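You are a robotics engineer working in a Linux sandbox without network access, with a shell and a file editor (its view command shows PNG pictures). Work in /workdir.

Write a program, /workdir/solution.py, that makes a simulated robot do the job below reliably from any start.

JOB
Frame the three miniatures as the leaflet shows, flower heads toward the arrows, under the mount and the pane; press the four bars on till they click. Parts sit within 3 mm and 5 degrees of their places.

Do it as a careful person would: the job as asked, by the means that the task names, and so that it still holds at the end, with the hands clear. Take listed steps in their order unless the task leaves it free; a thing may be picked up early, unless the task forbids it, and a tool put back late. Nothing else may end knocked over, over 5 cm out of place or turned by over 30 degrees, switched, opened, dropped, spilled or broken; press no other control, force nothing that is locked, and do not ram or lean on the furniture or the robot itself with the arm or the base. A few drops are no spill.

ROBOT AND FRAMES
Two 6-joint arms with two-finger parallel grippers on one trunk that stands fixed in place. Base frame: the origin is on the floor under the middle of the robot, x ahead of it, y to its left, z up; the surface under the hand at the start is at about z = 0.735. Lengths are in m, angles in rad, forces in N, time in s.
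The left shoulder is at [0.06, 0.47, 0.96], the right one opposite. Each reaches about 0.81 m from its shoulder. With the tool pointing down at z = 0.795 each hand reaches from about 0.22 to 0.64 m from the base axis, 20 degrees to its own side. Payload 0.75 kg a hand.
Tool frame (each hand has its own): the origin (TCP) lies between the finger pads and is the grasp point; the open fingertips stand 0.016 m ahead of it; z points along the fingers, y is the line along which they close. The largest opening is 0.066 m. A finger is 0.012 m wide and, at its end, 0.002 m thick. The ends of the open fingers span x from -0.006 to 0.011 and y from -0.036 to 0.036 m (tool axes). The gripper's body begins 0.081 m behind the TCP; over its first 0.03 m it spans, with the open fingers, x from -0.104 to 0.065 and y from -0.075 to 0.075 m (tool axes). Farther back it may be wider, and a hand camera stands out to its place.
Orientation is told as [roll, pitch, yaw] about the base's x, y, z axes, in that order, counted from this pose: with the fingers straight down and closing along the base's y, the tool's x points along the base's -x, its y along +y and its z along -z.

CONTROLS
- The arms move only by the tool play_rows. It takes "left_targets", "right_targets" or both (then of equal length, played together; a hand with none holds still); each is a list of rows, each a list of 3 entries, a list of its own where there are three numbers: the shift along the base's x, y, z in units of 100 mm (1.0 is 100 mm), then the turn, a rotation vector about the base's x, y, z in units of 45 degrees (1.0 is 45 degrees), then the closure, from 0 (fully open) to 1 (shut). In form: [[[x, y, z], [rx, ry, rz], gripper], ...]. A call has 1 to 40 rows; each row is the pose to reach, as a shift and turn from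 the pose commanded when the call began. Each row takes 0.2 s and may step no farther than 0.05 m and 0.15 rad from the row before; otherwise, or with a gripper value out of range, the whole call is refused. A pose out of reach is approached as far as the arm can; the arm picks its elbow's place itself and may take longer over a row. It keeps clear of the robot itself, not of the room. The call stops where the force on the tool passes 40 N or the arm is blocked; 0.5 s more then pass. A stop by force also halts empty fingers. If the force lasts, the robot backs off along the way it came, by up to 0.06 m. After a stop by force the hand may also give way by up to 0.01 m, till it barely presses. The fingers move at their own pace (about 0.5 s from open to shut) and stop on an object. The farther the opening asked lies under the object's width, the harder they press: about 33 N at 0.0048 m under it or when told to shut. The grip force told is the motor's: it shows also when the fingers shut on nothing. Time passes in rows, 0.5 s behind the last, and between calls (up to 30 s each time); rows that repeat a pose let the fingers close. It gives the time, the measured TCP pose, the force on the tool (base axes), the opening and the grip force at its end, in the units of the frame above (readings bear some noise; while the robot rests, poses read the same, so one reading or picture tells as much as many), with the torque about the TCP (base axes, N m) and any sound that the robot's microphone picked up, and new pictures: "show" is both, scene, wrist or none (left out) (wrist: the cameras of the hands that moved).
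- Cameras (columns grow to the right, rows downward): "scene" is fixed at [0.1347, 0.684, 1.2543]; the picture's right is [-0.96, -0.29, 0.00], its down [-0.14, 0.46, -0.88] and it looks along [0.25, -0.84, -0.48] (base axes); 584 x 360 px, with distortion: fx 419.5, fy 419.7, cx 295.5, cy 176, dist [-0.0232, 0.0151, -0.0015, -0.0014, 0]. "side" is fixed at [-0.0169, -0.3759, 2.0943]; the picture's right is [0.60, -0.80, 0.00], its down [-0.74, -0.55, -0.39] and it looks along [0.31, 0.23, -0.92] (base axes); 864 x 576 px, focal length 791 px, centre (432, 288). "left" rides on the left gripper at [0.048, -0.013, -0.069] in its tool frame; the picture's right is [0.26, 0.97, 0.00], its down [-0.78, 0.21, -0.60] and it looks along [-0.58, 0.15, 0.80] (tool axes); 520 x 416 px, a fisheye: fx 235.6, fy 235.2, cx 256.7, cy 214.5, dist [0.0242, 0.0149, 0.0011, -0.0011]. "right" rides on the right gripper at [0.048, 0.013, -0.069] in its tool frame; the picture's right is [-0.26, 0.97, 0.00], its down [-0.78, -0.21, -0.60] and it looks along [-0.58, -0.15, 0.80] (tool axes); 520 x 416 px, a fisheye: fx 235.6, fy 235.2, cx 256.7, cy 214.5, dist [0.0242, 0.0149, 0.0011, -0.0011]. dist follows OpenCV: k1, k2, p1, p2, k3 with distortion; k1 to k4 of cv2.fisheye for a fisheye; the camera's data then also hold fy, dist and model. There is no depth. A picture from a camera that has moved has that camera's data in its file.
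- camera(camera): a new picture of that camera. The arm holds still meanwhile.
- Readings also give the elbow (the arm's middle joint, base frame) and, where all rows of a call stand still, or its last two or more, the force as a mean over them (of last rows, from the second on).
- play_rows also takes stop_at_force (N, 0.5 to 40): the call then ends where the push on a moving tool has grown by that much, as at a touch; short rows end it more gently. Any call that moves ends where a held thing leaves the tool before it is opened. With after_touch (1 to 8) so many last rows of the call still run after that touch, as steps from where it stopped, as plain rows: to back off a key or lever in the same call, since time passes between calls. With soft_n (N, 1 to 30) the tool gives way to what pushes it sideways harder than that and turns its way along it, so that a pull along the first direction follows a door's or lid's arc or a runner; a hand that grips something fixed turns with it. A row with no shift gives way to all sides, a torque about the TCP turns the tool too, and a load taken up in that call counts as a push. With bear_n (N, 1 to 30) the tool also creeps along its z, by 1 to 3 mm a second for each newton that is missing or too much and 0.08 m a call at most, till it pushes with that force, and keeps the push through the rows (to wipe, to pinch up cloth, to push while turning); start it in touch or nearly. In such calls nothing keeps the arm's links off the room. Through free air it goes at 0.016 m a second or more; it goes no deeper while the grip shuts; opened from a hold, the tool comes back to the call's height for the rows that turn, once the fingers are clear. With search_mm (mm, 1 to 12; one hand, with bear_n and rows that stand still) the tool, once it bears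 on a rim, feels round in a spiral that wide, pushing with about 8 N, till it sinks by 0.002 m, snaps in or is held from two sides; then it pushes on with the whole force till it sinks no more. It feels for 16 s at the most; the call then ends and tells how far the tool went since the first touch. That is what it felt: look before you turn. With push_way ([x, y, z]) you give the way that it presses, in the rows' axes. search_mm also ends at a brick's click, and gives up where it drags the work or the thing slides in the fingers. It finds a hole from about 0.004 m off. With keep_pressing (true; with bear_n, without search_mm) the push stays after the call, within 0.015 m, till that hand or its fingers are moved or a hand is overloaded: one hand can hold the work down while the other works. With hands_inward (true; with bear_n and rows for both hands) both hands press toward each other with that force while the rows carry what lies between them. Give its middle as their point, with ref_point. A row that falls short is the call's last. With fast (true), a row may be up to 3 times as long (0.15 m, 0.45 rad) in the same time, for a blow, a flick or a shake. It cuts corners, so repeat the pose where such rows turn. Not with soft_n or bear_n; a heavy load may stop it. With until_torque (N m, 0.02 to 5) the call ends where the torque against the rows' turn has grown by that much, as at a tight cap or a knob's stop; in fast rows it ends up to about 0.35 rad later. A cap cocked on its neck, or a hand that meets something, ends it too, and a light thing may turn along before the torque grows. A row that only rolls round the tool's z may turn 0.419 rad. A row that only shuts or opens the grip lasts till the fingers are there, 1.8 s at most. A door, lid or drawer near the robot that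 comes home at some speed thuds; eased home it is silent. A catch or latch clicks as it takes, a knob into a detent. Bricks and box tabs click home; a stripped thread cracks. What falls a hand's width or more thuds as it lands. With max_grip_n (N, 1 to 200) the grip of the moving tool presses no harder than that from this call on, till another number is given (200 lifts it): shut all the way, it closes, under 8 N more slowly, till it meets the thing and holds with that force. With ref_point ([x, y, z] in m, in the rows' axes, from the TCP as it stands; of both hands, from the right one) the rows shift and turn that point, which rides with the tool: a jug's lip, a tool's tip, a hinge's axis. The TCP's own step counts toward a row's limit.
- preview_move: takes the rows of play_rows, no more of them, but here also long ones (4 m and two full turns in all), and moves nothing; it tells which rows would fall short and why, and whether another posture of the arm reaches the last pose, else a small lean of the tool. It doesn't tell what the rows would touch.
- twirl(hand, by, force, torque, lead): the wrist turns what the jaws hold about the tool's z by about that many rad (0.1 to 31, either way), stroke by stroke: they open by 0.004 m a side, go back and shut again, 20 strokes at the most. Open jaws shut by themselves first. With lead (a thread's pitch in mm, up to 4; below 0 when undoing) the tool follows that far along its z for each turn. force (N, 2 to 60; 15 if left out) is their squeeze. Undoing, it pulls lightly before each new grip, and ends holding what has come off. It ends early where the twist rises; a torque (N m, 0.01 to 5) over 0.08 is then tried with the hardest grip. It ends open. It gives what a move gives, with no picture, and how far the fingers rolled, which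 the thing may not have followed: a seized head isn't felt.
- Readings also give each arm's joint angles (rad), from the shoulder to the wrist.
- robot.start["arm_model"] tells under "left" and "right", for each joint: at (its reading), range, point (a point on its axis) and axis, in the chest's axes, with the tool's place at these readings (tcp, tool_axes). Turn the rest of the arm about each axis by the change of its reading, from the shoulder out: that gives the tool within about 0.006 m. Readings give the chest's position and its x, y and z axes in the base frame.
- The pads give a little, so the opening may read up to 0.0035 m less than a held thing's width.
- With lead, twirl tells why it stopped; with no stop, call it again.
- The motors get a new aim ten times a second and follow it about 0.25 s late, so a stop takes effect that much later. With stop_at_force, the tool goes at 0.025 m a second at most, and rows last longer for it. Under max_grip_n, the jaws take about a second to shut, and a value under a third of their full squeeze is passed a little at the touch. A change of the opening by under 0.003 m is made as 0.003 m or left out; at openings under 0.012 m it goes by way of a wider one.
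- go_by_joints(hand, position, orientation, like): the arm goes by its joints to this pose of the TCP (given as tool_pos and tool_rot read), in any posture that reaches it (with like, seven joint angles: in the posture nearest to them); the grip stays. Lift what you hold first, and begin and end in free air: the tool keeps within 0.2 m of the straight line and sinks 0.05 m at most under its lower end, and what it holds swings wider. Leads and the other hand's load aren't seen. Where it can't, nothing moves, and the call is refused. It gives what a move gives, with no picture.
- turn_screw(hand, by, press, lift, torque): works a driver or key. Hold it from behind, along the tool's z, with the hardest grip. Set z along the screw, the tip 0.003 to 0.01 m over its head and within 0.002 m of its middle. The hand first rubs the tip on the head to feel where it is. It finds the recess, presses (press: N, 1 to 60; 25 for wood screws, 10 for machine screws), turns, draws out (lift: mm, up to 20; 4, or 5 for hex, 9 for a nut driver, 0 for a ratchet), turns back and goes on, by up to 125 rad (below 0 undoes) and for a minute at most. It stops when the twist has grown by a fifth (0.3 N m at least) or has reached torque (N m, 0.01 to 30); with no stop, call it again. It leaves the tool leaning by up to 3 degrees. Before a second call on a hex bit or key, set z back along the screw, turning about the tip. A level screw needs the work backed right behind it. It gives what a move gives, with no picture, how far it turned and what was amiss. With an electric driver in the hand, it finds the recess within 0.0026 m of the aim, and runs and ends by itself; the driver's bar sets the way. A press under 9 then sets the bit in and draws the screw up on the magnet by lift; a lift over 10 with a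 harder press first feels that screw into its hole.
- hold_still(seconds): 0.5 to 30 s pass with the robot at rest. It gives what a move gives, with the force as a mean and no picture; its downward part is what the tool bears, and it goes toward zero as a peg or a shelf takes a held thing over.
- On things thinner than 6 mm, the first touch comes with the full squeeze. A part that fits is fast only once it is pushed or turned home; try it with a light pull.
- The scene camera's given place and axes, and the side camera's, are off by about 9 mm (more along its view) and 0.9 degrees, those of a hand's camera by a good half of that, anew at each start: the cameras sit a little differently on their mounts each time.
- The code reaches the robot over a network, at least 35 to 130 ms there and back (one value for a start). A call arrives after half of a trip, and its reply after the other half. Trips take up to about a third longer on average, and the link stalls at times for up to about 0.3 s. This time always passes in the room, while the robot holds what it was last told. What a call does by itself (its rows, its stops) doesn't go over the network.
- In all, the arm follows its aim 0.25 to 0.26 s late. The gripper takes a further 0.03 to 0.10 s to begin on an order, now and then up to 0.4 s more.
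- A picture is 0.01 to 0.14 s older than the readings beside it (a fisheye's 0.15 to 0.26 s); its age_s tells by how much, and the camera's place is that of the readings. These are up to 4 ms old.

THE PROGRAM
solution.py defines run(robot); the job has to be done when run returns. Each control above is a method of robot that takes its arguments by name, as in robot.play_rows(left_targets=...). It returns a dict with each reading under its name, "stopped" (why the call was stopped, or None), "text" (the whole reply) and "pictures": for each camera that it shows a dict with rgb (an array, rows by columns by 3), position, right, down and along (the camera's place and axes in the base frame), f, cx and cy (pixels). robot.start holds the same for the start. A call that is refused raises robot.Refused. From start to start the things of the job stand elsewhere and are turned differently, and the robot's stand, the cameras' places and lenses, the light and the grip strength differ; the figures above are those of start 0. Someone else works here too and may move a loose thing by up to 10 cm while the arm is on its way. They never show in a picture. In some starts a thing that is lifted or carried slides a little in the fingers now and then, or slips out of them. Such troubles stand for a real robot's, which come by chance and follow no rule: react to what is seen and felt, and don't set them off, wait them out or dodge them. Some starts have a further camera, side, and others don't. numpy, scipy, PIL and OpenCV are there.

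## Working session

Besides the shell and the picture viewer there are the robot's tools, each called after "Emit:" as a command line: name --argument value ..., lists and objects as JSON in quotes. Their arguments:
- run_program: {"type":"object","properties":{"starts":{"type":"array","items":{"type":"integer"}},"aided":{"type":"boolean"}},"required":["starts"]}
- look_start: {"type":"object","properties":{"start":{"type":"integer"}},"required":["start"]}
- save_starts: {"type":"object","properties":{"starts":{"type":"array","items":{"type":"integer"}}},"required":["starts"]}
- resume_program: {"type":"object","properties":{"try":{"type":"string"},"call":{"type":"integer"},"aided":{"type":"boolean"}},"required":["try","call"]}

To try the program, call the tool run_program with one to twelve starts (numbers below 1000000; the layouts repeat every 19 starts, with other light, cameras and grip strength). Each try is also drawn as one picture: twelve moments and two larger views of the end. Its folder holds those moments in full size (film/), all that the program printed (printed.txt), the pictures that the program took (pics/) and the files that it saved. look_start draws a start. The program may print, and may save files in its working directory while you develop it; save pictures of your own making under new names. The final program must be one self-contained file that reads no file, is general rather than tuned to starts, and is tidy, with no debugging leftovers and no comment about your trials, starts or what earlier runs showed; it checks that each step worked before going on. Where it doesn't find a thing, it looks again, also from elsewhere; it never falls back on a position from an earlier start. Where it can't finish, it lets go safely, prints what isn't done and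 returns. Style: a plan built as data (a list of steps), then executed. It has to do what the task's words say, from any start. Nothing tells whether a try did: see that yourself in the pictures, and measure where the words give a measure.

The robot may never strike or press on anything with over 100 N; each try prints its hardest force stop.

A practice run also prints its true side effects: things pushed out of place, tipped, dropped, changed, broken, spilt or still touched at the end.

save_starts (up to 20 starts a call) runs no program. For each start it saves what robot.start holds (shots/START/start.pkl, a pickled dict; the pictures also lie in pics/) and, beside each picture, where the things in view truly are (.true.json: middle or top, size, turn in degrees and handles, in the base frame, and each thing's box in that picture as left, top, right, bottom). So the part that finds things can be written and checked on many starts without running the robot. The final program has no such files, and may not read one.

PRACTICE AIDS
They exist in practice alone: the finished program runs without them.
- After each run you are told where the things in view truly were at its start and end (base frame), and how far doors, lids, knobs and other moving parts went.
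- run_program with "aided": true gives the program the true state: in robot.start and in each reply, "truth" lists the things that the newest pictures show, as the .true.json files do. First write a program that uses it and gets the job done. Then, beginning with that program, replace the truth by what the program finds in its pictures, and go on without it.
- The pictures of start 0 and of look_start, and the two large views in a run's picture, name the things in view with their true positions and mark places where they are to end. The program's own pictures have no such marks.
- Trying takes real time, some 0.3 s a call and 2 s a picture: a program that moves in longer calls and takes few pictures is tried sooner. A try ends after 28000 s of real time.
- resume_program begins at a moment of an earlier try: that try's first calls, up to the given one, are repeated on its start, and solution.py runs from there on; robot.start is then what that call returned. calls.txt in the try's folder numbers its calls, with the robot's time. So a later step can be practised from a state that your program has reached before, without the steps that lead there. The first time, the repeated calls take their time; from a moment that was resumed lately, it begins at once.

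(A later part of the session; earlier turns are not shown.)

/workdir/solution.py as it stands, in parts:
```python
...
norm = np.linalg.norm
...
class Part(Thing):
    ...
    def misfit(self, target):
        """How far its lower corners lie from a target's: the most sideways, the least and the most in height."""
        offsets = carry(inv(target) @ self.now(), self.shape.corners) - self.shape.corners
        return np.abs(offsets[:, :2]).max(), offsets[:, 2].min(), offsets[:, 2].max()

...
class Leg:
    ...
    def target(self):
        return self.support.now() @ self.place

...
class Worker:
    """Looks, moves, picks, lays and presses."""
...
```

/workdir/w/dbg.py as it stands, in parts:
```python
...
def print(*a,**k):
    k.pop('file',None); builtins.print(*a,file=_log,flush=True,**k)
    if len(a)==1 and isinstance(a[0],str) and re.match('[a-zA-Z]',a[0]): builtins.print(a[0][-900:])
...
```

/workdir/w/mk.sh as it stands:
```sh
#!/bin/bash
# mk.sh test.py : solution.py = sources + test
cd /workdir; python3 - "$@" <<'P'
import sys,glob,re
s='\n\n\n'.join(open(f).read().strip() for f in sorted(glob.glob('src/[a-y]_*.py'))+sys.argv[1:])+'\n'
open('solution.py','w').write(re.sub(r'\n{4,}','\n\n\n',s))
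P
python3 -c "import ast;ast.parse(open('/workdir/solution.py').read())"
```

Emit:
run_program --starts '[272,275,278,279,280,281,282,283,284,285,286,287]'

```text
start 272: the program ran to its end; ended at 859 s after 725 calls; force stops 0; side effects: none; picture: runs/046_start272/film.png
truly, at the start (base frame, m): triple picture frame middle [0.501, -0.076, 0.751], turned -96.0 degrees; pink cosmos miniature middle [0.428, 0.127, 0.749], turned -86.0 degrees; purple agapanthus miniature middle [0.416, 0.287, 0.749], turned -86.0 degrees; yellow daisy miniature middle [0.422, 0.207, 0.749], turned -86.0 degrees; green window mount middle [0.507, 0.213, 0.75], turned -86.0 degrees; clear pane middle [0.597, 0.219, 0.75], turned -86.0 degrees; long frame bar middle [0.604, -0.431, 0.747], turned -127.0 degrees; long frame bar middle [0.508, -0.378, 0.747], turned -92.0 degrees; short frame bar middle [0.403, -0.395, 0.747], turned -131.0 degrees; short frame bar middle [0.604, -0.156, 0.741], turned 101.0 degrees; board for frame bars middle [0.483, -0.378, 0.738], turned -92.0 degrees; board for pictures middle [0.507, 0.213, 0.742], turned -86.0 degrees; leaflet middle [0.722, -0.085, 0.882], turned -90.0 degrees
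truly, at the end (base frame, m): triple picture frame middle [0.5, -0.075, 0.751], turned -95.0 degrees; pink cosmos miniature middle [0.505, -0.015, 0.752], turned -95.0 degrees; purple agapanthus miniature middle [0.499, -0.075, 0.752], turned -95.0 degrees; yellow daisy miniature middle [0.493, -0.135, 0.752], turned -95.0 degrees; green window mount middle [0.499, -0.075, 0.756], turned -95.0 degrees; clear pane middle [0.499, -0.075, 0.758], turned -96.0 degrees; long frame bar middle [0.536, -0.078, 0.767], turned -95.0 degrees; long frame bar middle [0.463, -0.072, 0.767], turned 85.0 degrees; short frame bar middle [0.509, 0.027, 0.767], turned -95.0 degrees; short frame bar middle [0.49, -0.176, 0.767], turned 85.0 degrees; board for frame bars middle [0.483, -0.378, 0.738], turned -92.0 degrees; board for pictures middle [0.507, 0.213, 0.742], turned -86.0 degrees
Done.

start 275: the program ran to its end; ended at 883 s after 716 calls; force stops 0; side effects: none; picture: runs/046_start275/film.png
truly, at the start (base frame, m): triple picture frame middle [0.344, 0.055, 0.751], turned -98.0 degrees; pink cosmos miniature middle [0.253, 0.272, 0.749], turned -90.0 degrees; purple agapanthus miniature middle [0.253, 0.432, 0.749], turned -90.0 degrees; yellow daisy miniature middle [0.253, 0.352, 0.749], turned -90.0 degrees; green window mount middle [0.338, 0.352, 0.75], turned -90.0 degrees; clear pane middle [0.428, 0.352, 0.75], turned -90.0 degrees; long frame bar middle [0.422, -0.224, 0.747], turned -86.0 degrees; long frame bar middle [0.362, -0.228, 0.747], turned -86.0 degrees; short frame bar middle [0.461, 0.045, 0.741], turned 67.0 degrees; short frame bar middle [0.225, -0.227, 0.747], turned 125.0 degrees; leaflet middle [0.57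, 0.058, 0.882], turned -90.0 degrees; board for pictures middle [0.338, 0.352, 0.742], turned -90.0 degrees; board for frame bars middle [0.337, -0.23, 0.738], turned -86.0 degrees
truly, at the end (base frame, m): triple picture frame middle [0.343, 0.058, 0.751], turned -98.0 degrees; pink cosmos miniature middle [0.351, 0.118, 0.752], turned -98.0 degrees; purple agapanthus miniature middle [0.343, 0.058, 0.752], turned -98.0 degrees; yellow daisy miniature middle [0.335, -0.001, 0.752], turned -98.0 degrees; green window mount middle [0.343, 0.058, 0.756], turned -98.0 degrees; clear pane middle [0.343, 0.058, 0.758], turned 82.0 degrees; long frame bar middle [0.38, 0.053, 0.767], turned 82.0 degrees; long frame bar middle [0.307, 0.063, 0.767], turned 82.0 degrees; short frame bar middle [0.358, 0.159, 0.767], turned 82.0 degrees; short frame bar middle [0.329, -0.043, 0.767], turned 82.0 degrees; board for pictures middle [0.338, 0.352, 0.742], turned -90.0 degrees; board for frame bars middle [0.337, -0.23, 0.738], turned -86.0 degrees
lay the first short bar in: the right hand stopped: it could not reach its goal
Done.

start 278: the program ran to its end; ended at 710 s after 607 calls; force stops 0; side effects: none; picture: runs/046_start278/film.png
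truly, at the start (base frame, m): triple picture frame middle [0.445, -0.088, 0.751], turned -82.0 degrees; pink cosmos miniature middle [0.331, 0.122, 0.749], turned -87.0 degrees; purple agapanthus miniature middle [0.323, 0.281, 0.749], turned -87.0 degrees; yellow daisy miniature middle [0.327, 0.201, 0.749], turned -87.0 degrees; green window mount middle [0.412, 0.206, 0.75], turned -87.0 degrees; clear pane middle [0.501, 0.21, 0.75], turned -87.0 degrees; long frame bar middle [0.535, -0.439, 0.746], turned -172.0 degrees; long frame bar middle [0.395, -0.396, 0.747], turned -92.0 degrees; short frame bar middle [0.292, -0.054, 0.741], turned -27.0 degrees; short frame bar middle [0.321, -0.448, 0.747], turned -47.0 degrees; board for pictures middle [0.412, 0.206, 0.742], turned -87.0 degrees; leaflet middle [0.622, -0.085, 0.882], turned -90.0 degrees; board for frame bars middle [0.37, -0.395, 0.738], turned -92.0 degrees
truly, at the end (base frame, m): triple picture frame middle [0.447, -0.087, 0.751], turned -82.0 degrees; pink cosmos miniature middle [0.446, -0.087, 0.752], turned -83.0 degrees; purple agapanthus miniature middle [0.455, -0.146, 0.752], turned -82.0 degrees; yellow daisy miniature middle [0.439, -0.027, 0.752], turned -82.0 degrees; green window mount middle [0.447, -0.087, 0.756], turned -82.0 degrees; clear pane middle [0.447, -0.087, 0.758], turned -82.0 degrees; long frame bar middle [0.41, -0.092, 0.767], turned -82.0 degrees; long frame bar middle [0.484, -0.082, 0.767], turned 98.0 degrees; short frame bar middle [0.461, -0.188, 0.767], turned 97.0 degrees; short frame bar middle [0.433, 0.014, 0.767], turned 98.0 degrees; board for frame bars middle [0.37, -0.395, 0.738], turned -92.0 degrees; board for pictures middle [0.412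, 0.206, 0.742], turned -87.0 degrees
lay the purple miniature in: the purple miniature slipped out of the left hand
Done.

start 279: the program ran to its end; ended at 827 s after 766 calls; force stops 0; side effects: none; picture: runs/046_start279/film.png
truly, at the start (base frame, m): triple picture frame middle [0.464, -0.032, 0.751], turned -88.0 degrees; pink cosmos miniature middle [0.378, 0.164, 0.749], turned -81.0 degrees; purple agapanthus miniature middle [0.353, 0.322, 0.749], turned -81.0 degrees; yellow daisy miniature middle [0.365, 0.243, 0.749], turned -81.0 degrees; green window mount middle [0.449, 0.256, 0.75], turned -81.0 degrees; clear pane middle [0.538, 0.27, 0.75], turned -81.0 degrees; long frame bar middle [0.558, -0.257, 0.747], turned -87.0 degrees; long frame bar middle [0.471, -0.307, 0.747], turned -89.0 degrees; short frame bar middle [0.305, -0.121, 0.741], turned -96.0 degrees; short frame bar middle [0.28, -0.268, 0.741], turned 21.0 degrees; board for pictures middle [0.449, 0.256, 0.742], turned -81.0 degrees; board for frame bars middle [0.446, -0.307, 0.738], turned -89.0 degrees; leaflet middle [0.672, -0.035, 0.882], turned -90.0 degrees
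truly, at the end (base frame, m): triple picture frame middle [0.462, -0.026, 0.751], turned -88.0 degrees; pink cosmos miniature middle [0.461, 0.033, 0.752], turned -88.0 degrees; purple agapanthus miniature middle [0.462, -0.026, 0.752], turned -88.0 degrees; yellow daisy miniature middle [0.465, -0.086, 0.752], turned -88.0 degrees; green window mount middle [0.462, -0.026, 0.756], turned 92.0 degrees; clear pane middle [0.462, -0.026, 0.758], turned -88.0 degrees; long frame bar middle [0.426, -0.028, 0.767], turned -88.0 degrees; long frame bar middle [0.499, -0.025, 0.767], turned 92.0 degrees; short frame bar middle [0.466, -0.128, 0.767], turned -87.0 degrees; short frame bar middle [0.459, 0.075, 0.767], turned -88.0 degrees; board for frame bars middle [0.446, -0.307, 0.738], turned -89.0 degrees; board for pictures middle [0.449, 0.256, 0.742], turned -81.0 degrees
lay the yellow miniature in: the yellow miniature slipped out of the left hand
lay the mount in: the mount slipped out of the left hand
lay the first short bar in: the first short bar slid in the jaws
lay the first short bar in: the first short bar slid in the jaws
lay the second short bar in: the second short bar slid in the jaws
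Done.

start 280: the program ran to its end; ended at 1306 s after 1331 calls; force stops 0; side effects: none; picture: runs/046_start280/film.png
truly, at the start (base frame, m): triple picture frame middle [0.47, 0.065, 0.751], turned -90.0 degrees; pink cosmos miniature middle [0.366, 0.282, 0.749], turned -93.0 degrees; purple agapanthus miniature middle [0.374, 0.442, 0.749], turned -93.0 degrees; yellow daisy miniature middle [0.37, 0.362, 0.749], turned -93.0 degrees; green window mount middle [0.455, 0.358, 0.75], turned -93.0 degrees; clear pane middle [0.545, 0.353, 0.75], turned -93.0 degrees; long frame bar middle [0.303, -0.261, 0.745], turned -78.0 degrees; long frame bar middle [0.475, -0.22, 0.747], turned -90.0 degrees; short frame bar middle [0.356, 0.108, 0.741], turned 73.0 degrees; short frame bar middle [0.338, 0.017, 0.741], turned -135.0 degrees; board for pictures middle [0.455, 0.358, 0.742], turned -93.0 degrees; board for frame bars middle [0.45, -0.22, 0.738], turned -90.0 degrees; leaflet middle [0.672, 0.065, 0.882], turned -90.0 degrees
truly, at the end (base frame, m): triple picture frame middle [0.47, 0.059, 0.751], turned -91.0 degrees; pink cosmos miniature middle [0.471, 0.12, 0.752], turned -91.0 degrees; purple agapanthus miniature middle [0.47, 0.06, 0.752], turned -91.0 degrees; yellow daisy miniature middle [0.469, 0.0, 0.752], turned -91.0 degrees; green window mount middle [0.47, 0.06, 0.756], turned 89.0 degrees; clear pane middle [0.47, 0.06, 0.758], turned -91.0 degrees; long frame bar middle [0.507, 0.059, 0.767], turned -91.0 degrees; long frame bar middle [0.433, 0.06, 0.767], turned -91.0 degrees; short frame bar middle [0.471, 0.161, 0.767], turned 89.0 degrees; short frame bar middle [0.468, -0.043, 0.768], turned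 88.0 degrees; board for pictures middle [0.455, 0.358, 0.742], turned -93.0 degrees; board for frame bars middle [0.45, -0.22, 0.738], turned -90.0 degrees
lay the yellow miniature in: the yellow miniature slid in the jaws
lay the second short bar in: the second short bar slid in the jaws
lay the second short bar in: the second short bar slid in the jaws
lay the second short bar in: the second short bar slid in the jaws
lay the second short bar in: the second short bar slid in the jaws
lay the second short bar in: the second short bar slid in the jaws
lay the second short bar in: the second short bar slid in the jaws
lay the second short bar in: the second short bar slid in the jaws
lay the second short bar in: the second short bar slid in the jaws
Not done: lay the second short bar in; press the second short bar on

start 281: the program ran to its end; ended at 800 s after 696 calls; force stops 1, the hardest at 40 N; side effects: none; picture: runs/046_start281/film.png
truly, at the start (base frame, m): triple picture frame middle [0.405, 0.017, 0.751], turned -76.0 degrees; pink cosmos miniature middle [0.282, 0.234, 0.749], turned -93.0 degrees; purple agapanthus miniature middle [0.291, 0.394, 0.749], turned -93.0 degrees; yellow daisy miniature middle [0.287, 0.314, 0.749], turned -93.0 degrees; green window mount middle [0.372, 0.31, 0.75], turned -93.0 degrees; clear pane middle [0.462, 0.305, 0.75], turned -93.0 degrees; long frame bar middle [0.253, -0.257, 0.745], turned -74.0 degrees; long frame bar middle [0.425, -0.264, 0.747], turned -90.0 degrees; short frame bar middle [0.235, 0.038, 0.741], turned -165.0 degrees; short frame bar middle [0.502, -0.358, 0.747], turned -95.0 degrees; leaflet middle [0.609, -0.007, 0.882], turned -90.0 degrees; board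 for pictures middle [0.372, 0.31, 0.742], turned -93.0 degrees; board for frame bars middle [0.4, -0.264, 0.738], turned -90.0 degrees
truly, at the end (base frame, m): triple picture frame middle [0.406, 0.017, 0.751], turned -76.0 degrees; pink cosmos miniature middle [0.392, 0.075, 0.752], turned -76.0 degrees; purple agapanthus miniature middle [0.406, 0.018, 0.752], turned -76.0 degrees; yellow daisy miniature middle [0.42, -0.041, 0.752], turned -76.0 degrees; green window mount middle [0.406, 0.017, 0.756], turned 104.0 degrees; clear pane middle [0.405, 0.017, 0.758], turned 104.0 degrees; long frame bar middle [0.37, 0.008, 0.767], turned -76.0 degrees; long frame bar middle [0.441, 0.026, 0.767], turned 104.0 degrees; short frame bar middle [0.381, 0.116, 0.767], turned -76.0 degrees; short frame bar middle [0.431, -0.082, 0.767], turned 104.0 degrees; board for pictures middle [0.372, 0.31, 0.742], turned -93.0 degrees; board for frame bars middle [0.4, -0.264, 0.738], turned -90.0 degrees
lay the purple miniature in: the purple miniature slipped out of the left hand
lay the purple miniature in: the purple miniature lies otherwise than it seemed from afar
lay the yellow miniature in: the yellow miniature slid in the jaws
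lay the first long bar in: the first long bar slipped out of the right hand
lay the first long bar in: the right hand stopped: it could not reach its goal
lay the first long bar in: the right hand stopped: it could not reach its goal
lay the first long bar in: the right hand stopped: it could not reach its goal
free what cannot be taken up: the right hand stopped: stopped in row 3 (right hand): the force on the tool passed its limit at 40 N (the readings are from after the stop); the commanded pose is now the measured one
lay the first short bar in: the left hand stopped: it could not reach its goal
lay the first short bar in: the first short bar lies otherwise than it seemed from afar
Done.

start 282: the program ran to its end; ended at 852 s after 743 calls; force stops 0; side effects: none; picture: runs/046_start282/film.png
truly, at the start (base frame, m): triple picture frame middle [0.588, -0.03, 0.751], turned -89.0 degrees; pink cosmos miniature middle [0.457, 0.164, 0.749], turned -88.0 degrees; purple agapanthus miniature middle [0.453, 0.324, 0.749], turned -88.0 degrees; yellow daisy miniature middle [0.455, 0.244, 0.749], turned -88.0 degrees; green window mount middle [0.54, 0.246, 0.75], turned -88.0 degrees; clear pane middle [0.63, 0.249, 0.75], turned -88.0 degrees; long frame bar middle [0.421, -0.139, 0.744], turned 79.0 degrees; long frame bar middle [0.575, -0.32, 0.747], turned -90.0 degrees; short frame bar middle [0.389, -0.287, 0.741], turned 78.0 degrees; short frame bar middle [0.39, -0.375, 0.741], turned -118.0 degrees; board for pictures middle [0.54, 0.246, 0.742], turned -88.0 degrees; board for frame bars middle [0.55, -0.32, 0.738], turned -90.0 degrees
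truly, at the end (base frame, m): triple picture frame middle [0.508, -0.03, 0.751], turned -90.0 degrees; pink cosmos miniature middle [0.508, 0.03, 0.752], turned -90.0 degrees; purple agapanthus miniature middle [0.508, -0.03, 0.752], turned -90.0 degrees; yellow daisy miniature middle [0.51, -0.09, 0.752], turned -90.0 degrees; green window mount middle [0.509, -0.03, 0.756], turned -89.0 degrees; clear pane middle [0.509, -0.03, 0.758], turned -90.0 degrees; long frame bar middle [0.545, -0.03, 0.767], turned 90.0 degrees; long frame bar middle [0.471, -0.03, 0.767], turned -90.0 degrees; short frame bar middle [0.509, -0.132, 0.767], turned 90.0 degrees; short frame bar middle [0.508, 0.072, 0.767], turned -90.0 degrees; board for frame bars middle [0.55, -0.32, 0.738], turned -90.0 degrees; board for pictures middle [0.54, 0.246, 0.742], turned -88.0 degrees
Done.

start 283: the program ran to its end; ended at 644 s after 583 calls; force stops 0; side effects: none; picture: runs/046_start283/film.png
truly, at the start (base frame, m): triple picture frame middle [0.434, -0.127, 0.751], turned -98.0 degrees; pink cosmos miniature middle [0.317, 0.076, 0.749], turned -86.0 degrees; purple agapanthus miniature middle [0.306, 0.236, 0.749], turned -86.0 degrees; yellow daisy miniature middle [0.312, 0.156, 0.749], turned -86.0 degrees; green window mount middle [0.396, 0.161, 0.75], turned -86.0 degrees; clear pane middle [0.486, 0.167, 0.75], turned -86.0 degrees; long frame bar middle [0.484, -0.416, 0.747], turned -93.0 degrees; long frame bar middle [0.424, -0.412, 0.747], turned -93.0 degrees; short frame bar middle [0.594, -0.455, 0.741], turned -163.0 degrees; short frame bar middle [0.289, -0.09, 0.741], turned 135.0 degrees; board for frame bars middle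 [0.4, -0.411, 0.738], turned -93.0 degrees; board for pictures middle [0.396, 0.161, 0.742], turned -86.0 degrees; leaflet middle [0.614, -0.131, 0.882], turned -89.0 degrees; leaflet middle [0.624, -0.365, 1.417], turned -90.0 degrees
truly, at the end (base frame, m): triple picture frame middle [0.438, -0.124, 0.751], turned -98.0 degrees; pink cosmos miniature middle [0.43, -0.183, 0.752], turned -98.0 degrees; purple agapanthus miniature middle [0.438, -0.124, 0.752], turned -98.0 degrees; yellow daisy miniature middle [0.446, -0.065, 0.752], turned -98.0 degrees; green window mount middle [0.438, -0.125, 0.756], turned -98.0 degrees; clear pane middle [0.437, -0.124, 0.758], turned -98.0 degrees; long frame bar middle [0.402, -0.119, 0.767], turned -98.0 degrees; long frame bar middle [0.475, -0.129, 0.767], turned -98.0 degrees; short frame bar middle [0.452, -0.023, 0.767], turned -98.0 degrees; short frame bar middle [0.424, -0.225, 0.767], turned -98.0 degrees; board for frame bars middle [0.4, -0.411, 0.738], turned -93.0 degrees; board for pictures middle [0.396, 0.161, 0.742], turned -86.0 degrees
lay the second long bar in: the second long bar is not where it was
Done.

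start 284: the program ran to its end; ended at 675 s after 595 calls; force stops 0; side effects: none; picture: runs/046_start284/film.png
truly, at the start (base frame, m): triple picture frame middle [0.484, 0.025, 0.751], turned -88.0 degrees; pink cosmos miniature middle [0.334, 0.225, 0.749], turned -91.0 degrees; purple agapanthus miniature middle [0.338, 0.385, 0.749], turned -91.0 degrees; yellow daisy miniature middle [0.336, 0.305, 0.749], turned -91.0 degrees; green window mount middle [0.421, 0.303, 0.75], turned -91.0 degrees; clear pane middle [0.511, 0.301, 0.75], turned -91.0 degrees; long frame bar middle [0.577, -0.309, 0.747], turned -53.0 degrees; long frame bar middle [0.462, -0.248, 0.747], turned -89.0 degrees; short frame bar middle [0.341, 0.051, 0.741], turned 168.0 degrees; short frame bar middle [0.397, -0.349, 0.747], turned 85.0 degrees; board for pictures middle [0.421, 0.303, 0.742], turned -91.0 degrees; board for frame bars middle [0.437, -0.249, 0.738], turned -89.0 degrees; leaflet middle [0.662, 0.019, 0.882], turned -91.0 degrees
truly, at the end (base frame, m): triple picture frame middle [0.484, 0.023, 0.751], turned -90.0 degrees; pink cosmos miniature middle [0.484, 0.082, 0.752], turned -89.0 degrees; purple agapanthus miniature middle [0.485, 0.023, 0.752], turned -90.0 degrees; yellow daisy miniature middle [0.484, -0.036, 0.752], turned -89.0 degrees; green window mount middle [0.484, 0.023, 0.756], turned -89.0 degrees; clear pane middle [0.483, 0.024, 0.758], turned -89.0 degrees; long frame bar middle [0.521, 0.023, 0.767], turned 90.0 degrees; long frame bar middle [0.447, 0.023, 0.767], turned -90.0 degrees; short frame bar middle [0.483, 0.125, 0.767], turned 90.0 degrees; short frame bar middle [0.485, -0.079, 0.767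], turned 90.0 degrees; board for pictures middle [0.421, 0.303, 0.742], turned -91.0 degrees; board for frame bars middle [0.437, -0.249, 0.738], turned -89.0 degrees
lay the pink miniature in: the pink miniature slipped out of the left hand
Done.

start 285: the program ran to its end; ended at 816 s after 692 calls; force stops 0; side effects: none; picture: runs/046_start285/film.png
truly, at the start (base frame, m): triple picture frame middle [0.453, -0.128, 0.751], turned -82.0 degrees; pink cosmos miniature middle [0.368, 0.078, 0.749], turned -83.0 degrees; purple agapanthus miniature middle [0.348, 0.237, 0.749], turned -83.0 degrees; yellow daisy miniature middle [0.358, 0.157, 0.749], turned -83.0 degrees; green window mount middle [0.442, 0.168, 0.75], turned -83.0 degrees; clear pane middle [0.532, 0.179, 0.75], turned -83.0 degrees; long frame bar middle [0.557, -0.261, 0.746], turned -92.0 degrees; long frame bar middle [0.454, -0.428, 0.747], turned -97.0 degrees; short frame bar middle [0.684, -0.451, 0.741], turned -102.0 degrees; short frame bar middle [0.338, -0.13, 0.741], turned 25.0 degrees; board for frame bars middle [0.429, -0.425, 0.738], turned -97.0 degrees; leaflet middle [0.672, -0.135, 0.882], turned -90.0 degrees; board for pictures middle [0.442, 0.168, 0.742], turned -83.0 degrees
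truly, at the end (base frame, m): triple picture frame middle [0.454, -0.127, 0.751], turned -81.0 degrees; pink cosmos miniature middle [0.446, -0.067, 0.752], turned -81.0 degrees; purple agapanthus miniature middle [0.454, -0.128, 0.752], turned -81.0 degrees; yellow daisy miniature middle [0.463, -0.187, 0.752], turned -81.0 degrees; green window mount middle [0.454, -0.127, 0.756], turned -81.0 degrees; clear pane middle [0.453, -0.127, 0.758], turned -81.0 degrees; long frame bar middle [0.491, -0.122, 0.767], turned -81.0 degrees; long frame bar middle [0.418, -0.133, 0.767], turned -81.0 degrees; short frame bar middle [0.439, -0.026, 0.767], turned -81.0 degrees; short frame bar middle [0.47, -0.228, 0.767], turned 98.0 degrees; board for frame bars middle [0.429, -0.425, 0.738], turned -97.0 degrees; board for pictures middle [0.442, 0.168, 0.742], turned -83.0 degrees
lay the purple miniature in: the purple miniature is not where it was
lay the second short bar in: the second short bar slid in the jaws
Done.

start 286: the program ran to its end; ended at 688 s after 601 calls; force stops 0; side effects: none; picture: runs/046_start286/film.png
truly, at the start (base frame, m): triple picture frame middle [0.404, -0.031, 0.751], turned -85.0 degrees; pink cosmos miniature middle [0.327, 0.172, 0.749], turned -83.0 degrees; purple agapanthus miniature middle [0.309, 0.331, 0.749], turned -83.0 degrees; yellow daisy miniature middle [0.318, 0.252, 0.749], turned -83.0 degrees; green window mount middle [0.402, 0.262, 0.75], turned -83.0 degrees; clear pane middle [0.492, 0.272, 0.75], turned -83.0 degrees; long frame bar middle [0.496, -0.154, 0.746], turned 89.0 degrees; long frame bar middle [0.4, -0.317, 0.747], turned -96.0 degrees; short frame bar middle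 [0.293, -0.298, 0.747], turned 72.0 degrees; short frame bar middle [0.277, -0.182, 0.747], turned -142.0 degrees; board for frame bars middle [0.375, -0.315, 0.738], turned -96.0 degrees; board for pictures middle [0.402, 0.262, 0.742], turned -83.0 degrees; leaflet middle [0.622, -0.035, 0.882], turned -90.0 degrees; leaflet middle [0.624, -0.265, 1.417], turned -90.0 degrees
truly, at the end (base frame, m): triple picture frame middle [0.408, -0.03, 0.751], turned -85.0 degrees; pink cosmos miniature middle [0.402, 0.03, 0.752], turned -85.0 degrees; purple agapanthus miniature middle [0.407, -0.029, 0.752], turned -85.0 degrees; yellow daisy miniature middle [0.413, -0.089, 0.752], turned -85.0 degrees; green window mount middle [0.408, -0.03, 0.756], turned -85.0 degrees; clear pane middle [0.408, -0.029, 0.758], turned -85.0 degrees; long frame bar middle [0.371, -0.033, 0.767], turned 96.0 degrees; long frame bar middle [0.445, -0.026, 0.767], turned 95.0 degrees; short frame bar middle [0.398, 0.072, 0.767], turned -84.0 degrees; short frame bar middle [0.418, -0.131, 0.767], turned 95.0 degrees; board for frame bars middle [0.375, -0.315, 0.738], turned -96.0 degrees; board for pictures middle [0.402, 0.262, 0.742], turned -83.0 degrees
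lay the pane in: the pane slid in the jaws
lay the pane in: the pane slid in the jaws
lay the pane in: the pane slid in the jaws
lay the pane in: the pane slid in the jaws
lay the pane in: the pane slid in the jaws
lay the pane in: the pane slid in the jaws
lay the first short bar in: the first short bar slid in the jaws
Done.

start 287: the program ran to its end; ended at 788 s after 693 calls; force stops 0; side effects: none; picture: runs/046_start287/film.png
truly, at the start (base frame, m): triple picture frame middle [0.416, -0.122, 0.751], turned -86.0 degrees; pink cosmos miniature middle [0.306, 0.08, 0.749], turned -89.0 degrees; purple agapanthus miniature middle [0.302, 0.24, 0.749], turned -89.0 degrees; yellow daisy miniature middle [0.304, 0.16, 0.749], turned -89.0 degrees; green window mount middle [0.389, 0.162, 0.75], turned -89.0 degrees; clear pane middle [0.479, 0.164, 0.75], turned -89.0 degrees; long frame bar middle [0.553, -0.5, 0.746], turned -129.0 degrees; long frame bar middle [0.425, -0.438, 0.747], turned -93.0 degrees; short frame bar middle [0.289, -0.076, 0.741], turned -170.0 degrees; short frame bar middle [0.323, -0.3, 0.747], turned 102.0 degrees; board for pictures middle [0.389, 0.162, 0.742], turned -89.0 degrees; board for frame bars middle [0.4, -0.437, 0.738], turned -93.0 degrees; leaflet middle [0.616, -0.132, 0.882], turned -91.0 degrees; leaflet middle [0.624, -0.365, 1.417], turned -90.0 degrees
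truly, at the end (base frame, m): triple picture frame middle [0.416, -0.12, 0.751], turned -86.0 degrees; pink cosmos miniature middle [0.411, -0.061, 0.752], turned -85.0 degrees; purple agapanthus miniature middle [0.417, -0.12, 0.752], turned -86.0 degrees; yellow daisy miniature middle [0.42, -0.181, 0.752], turned -86.0 degrees; green window mount middle [0.416, -0.12, 0.756], turned -85.0 degrees; clear pane middle [0.415, -0.121, 0.758], turned -86.0 degrees; long frame bar middle [0.453, -0.118, 0.767], turned -86.0 degrees; long frame bar middle [0.379, -0.123, 0.767], turned -86.0 degrees; short frame bar middle [0.424, -0.222, 0.767], turned -86.0 degrees; short frame bar middle [0.408, -0.019, 0.767], turned -86.0 degrees; board for frame bars middle [0.4, -0.437, 0.738], turned -93.0 degrees; board for pictures middle [0.389, 0.162, 0.742], turned -89.0 degrees
Done.
```

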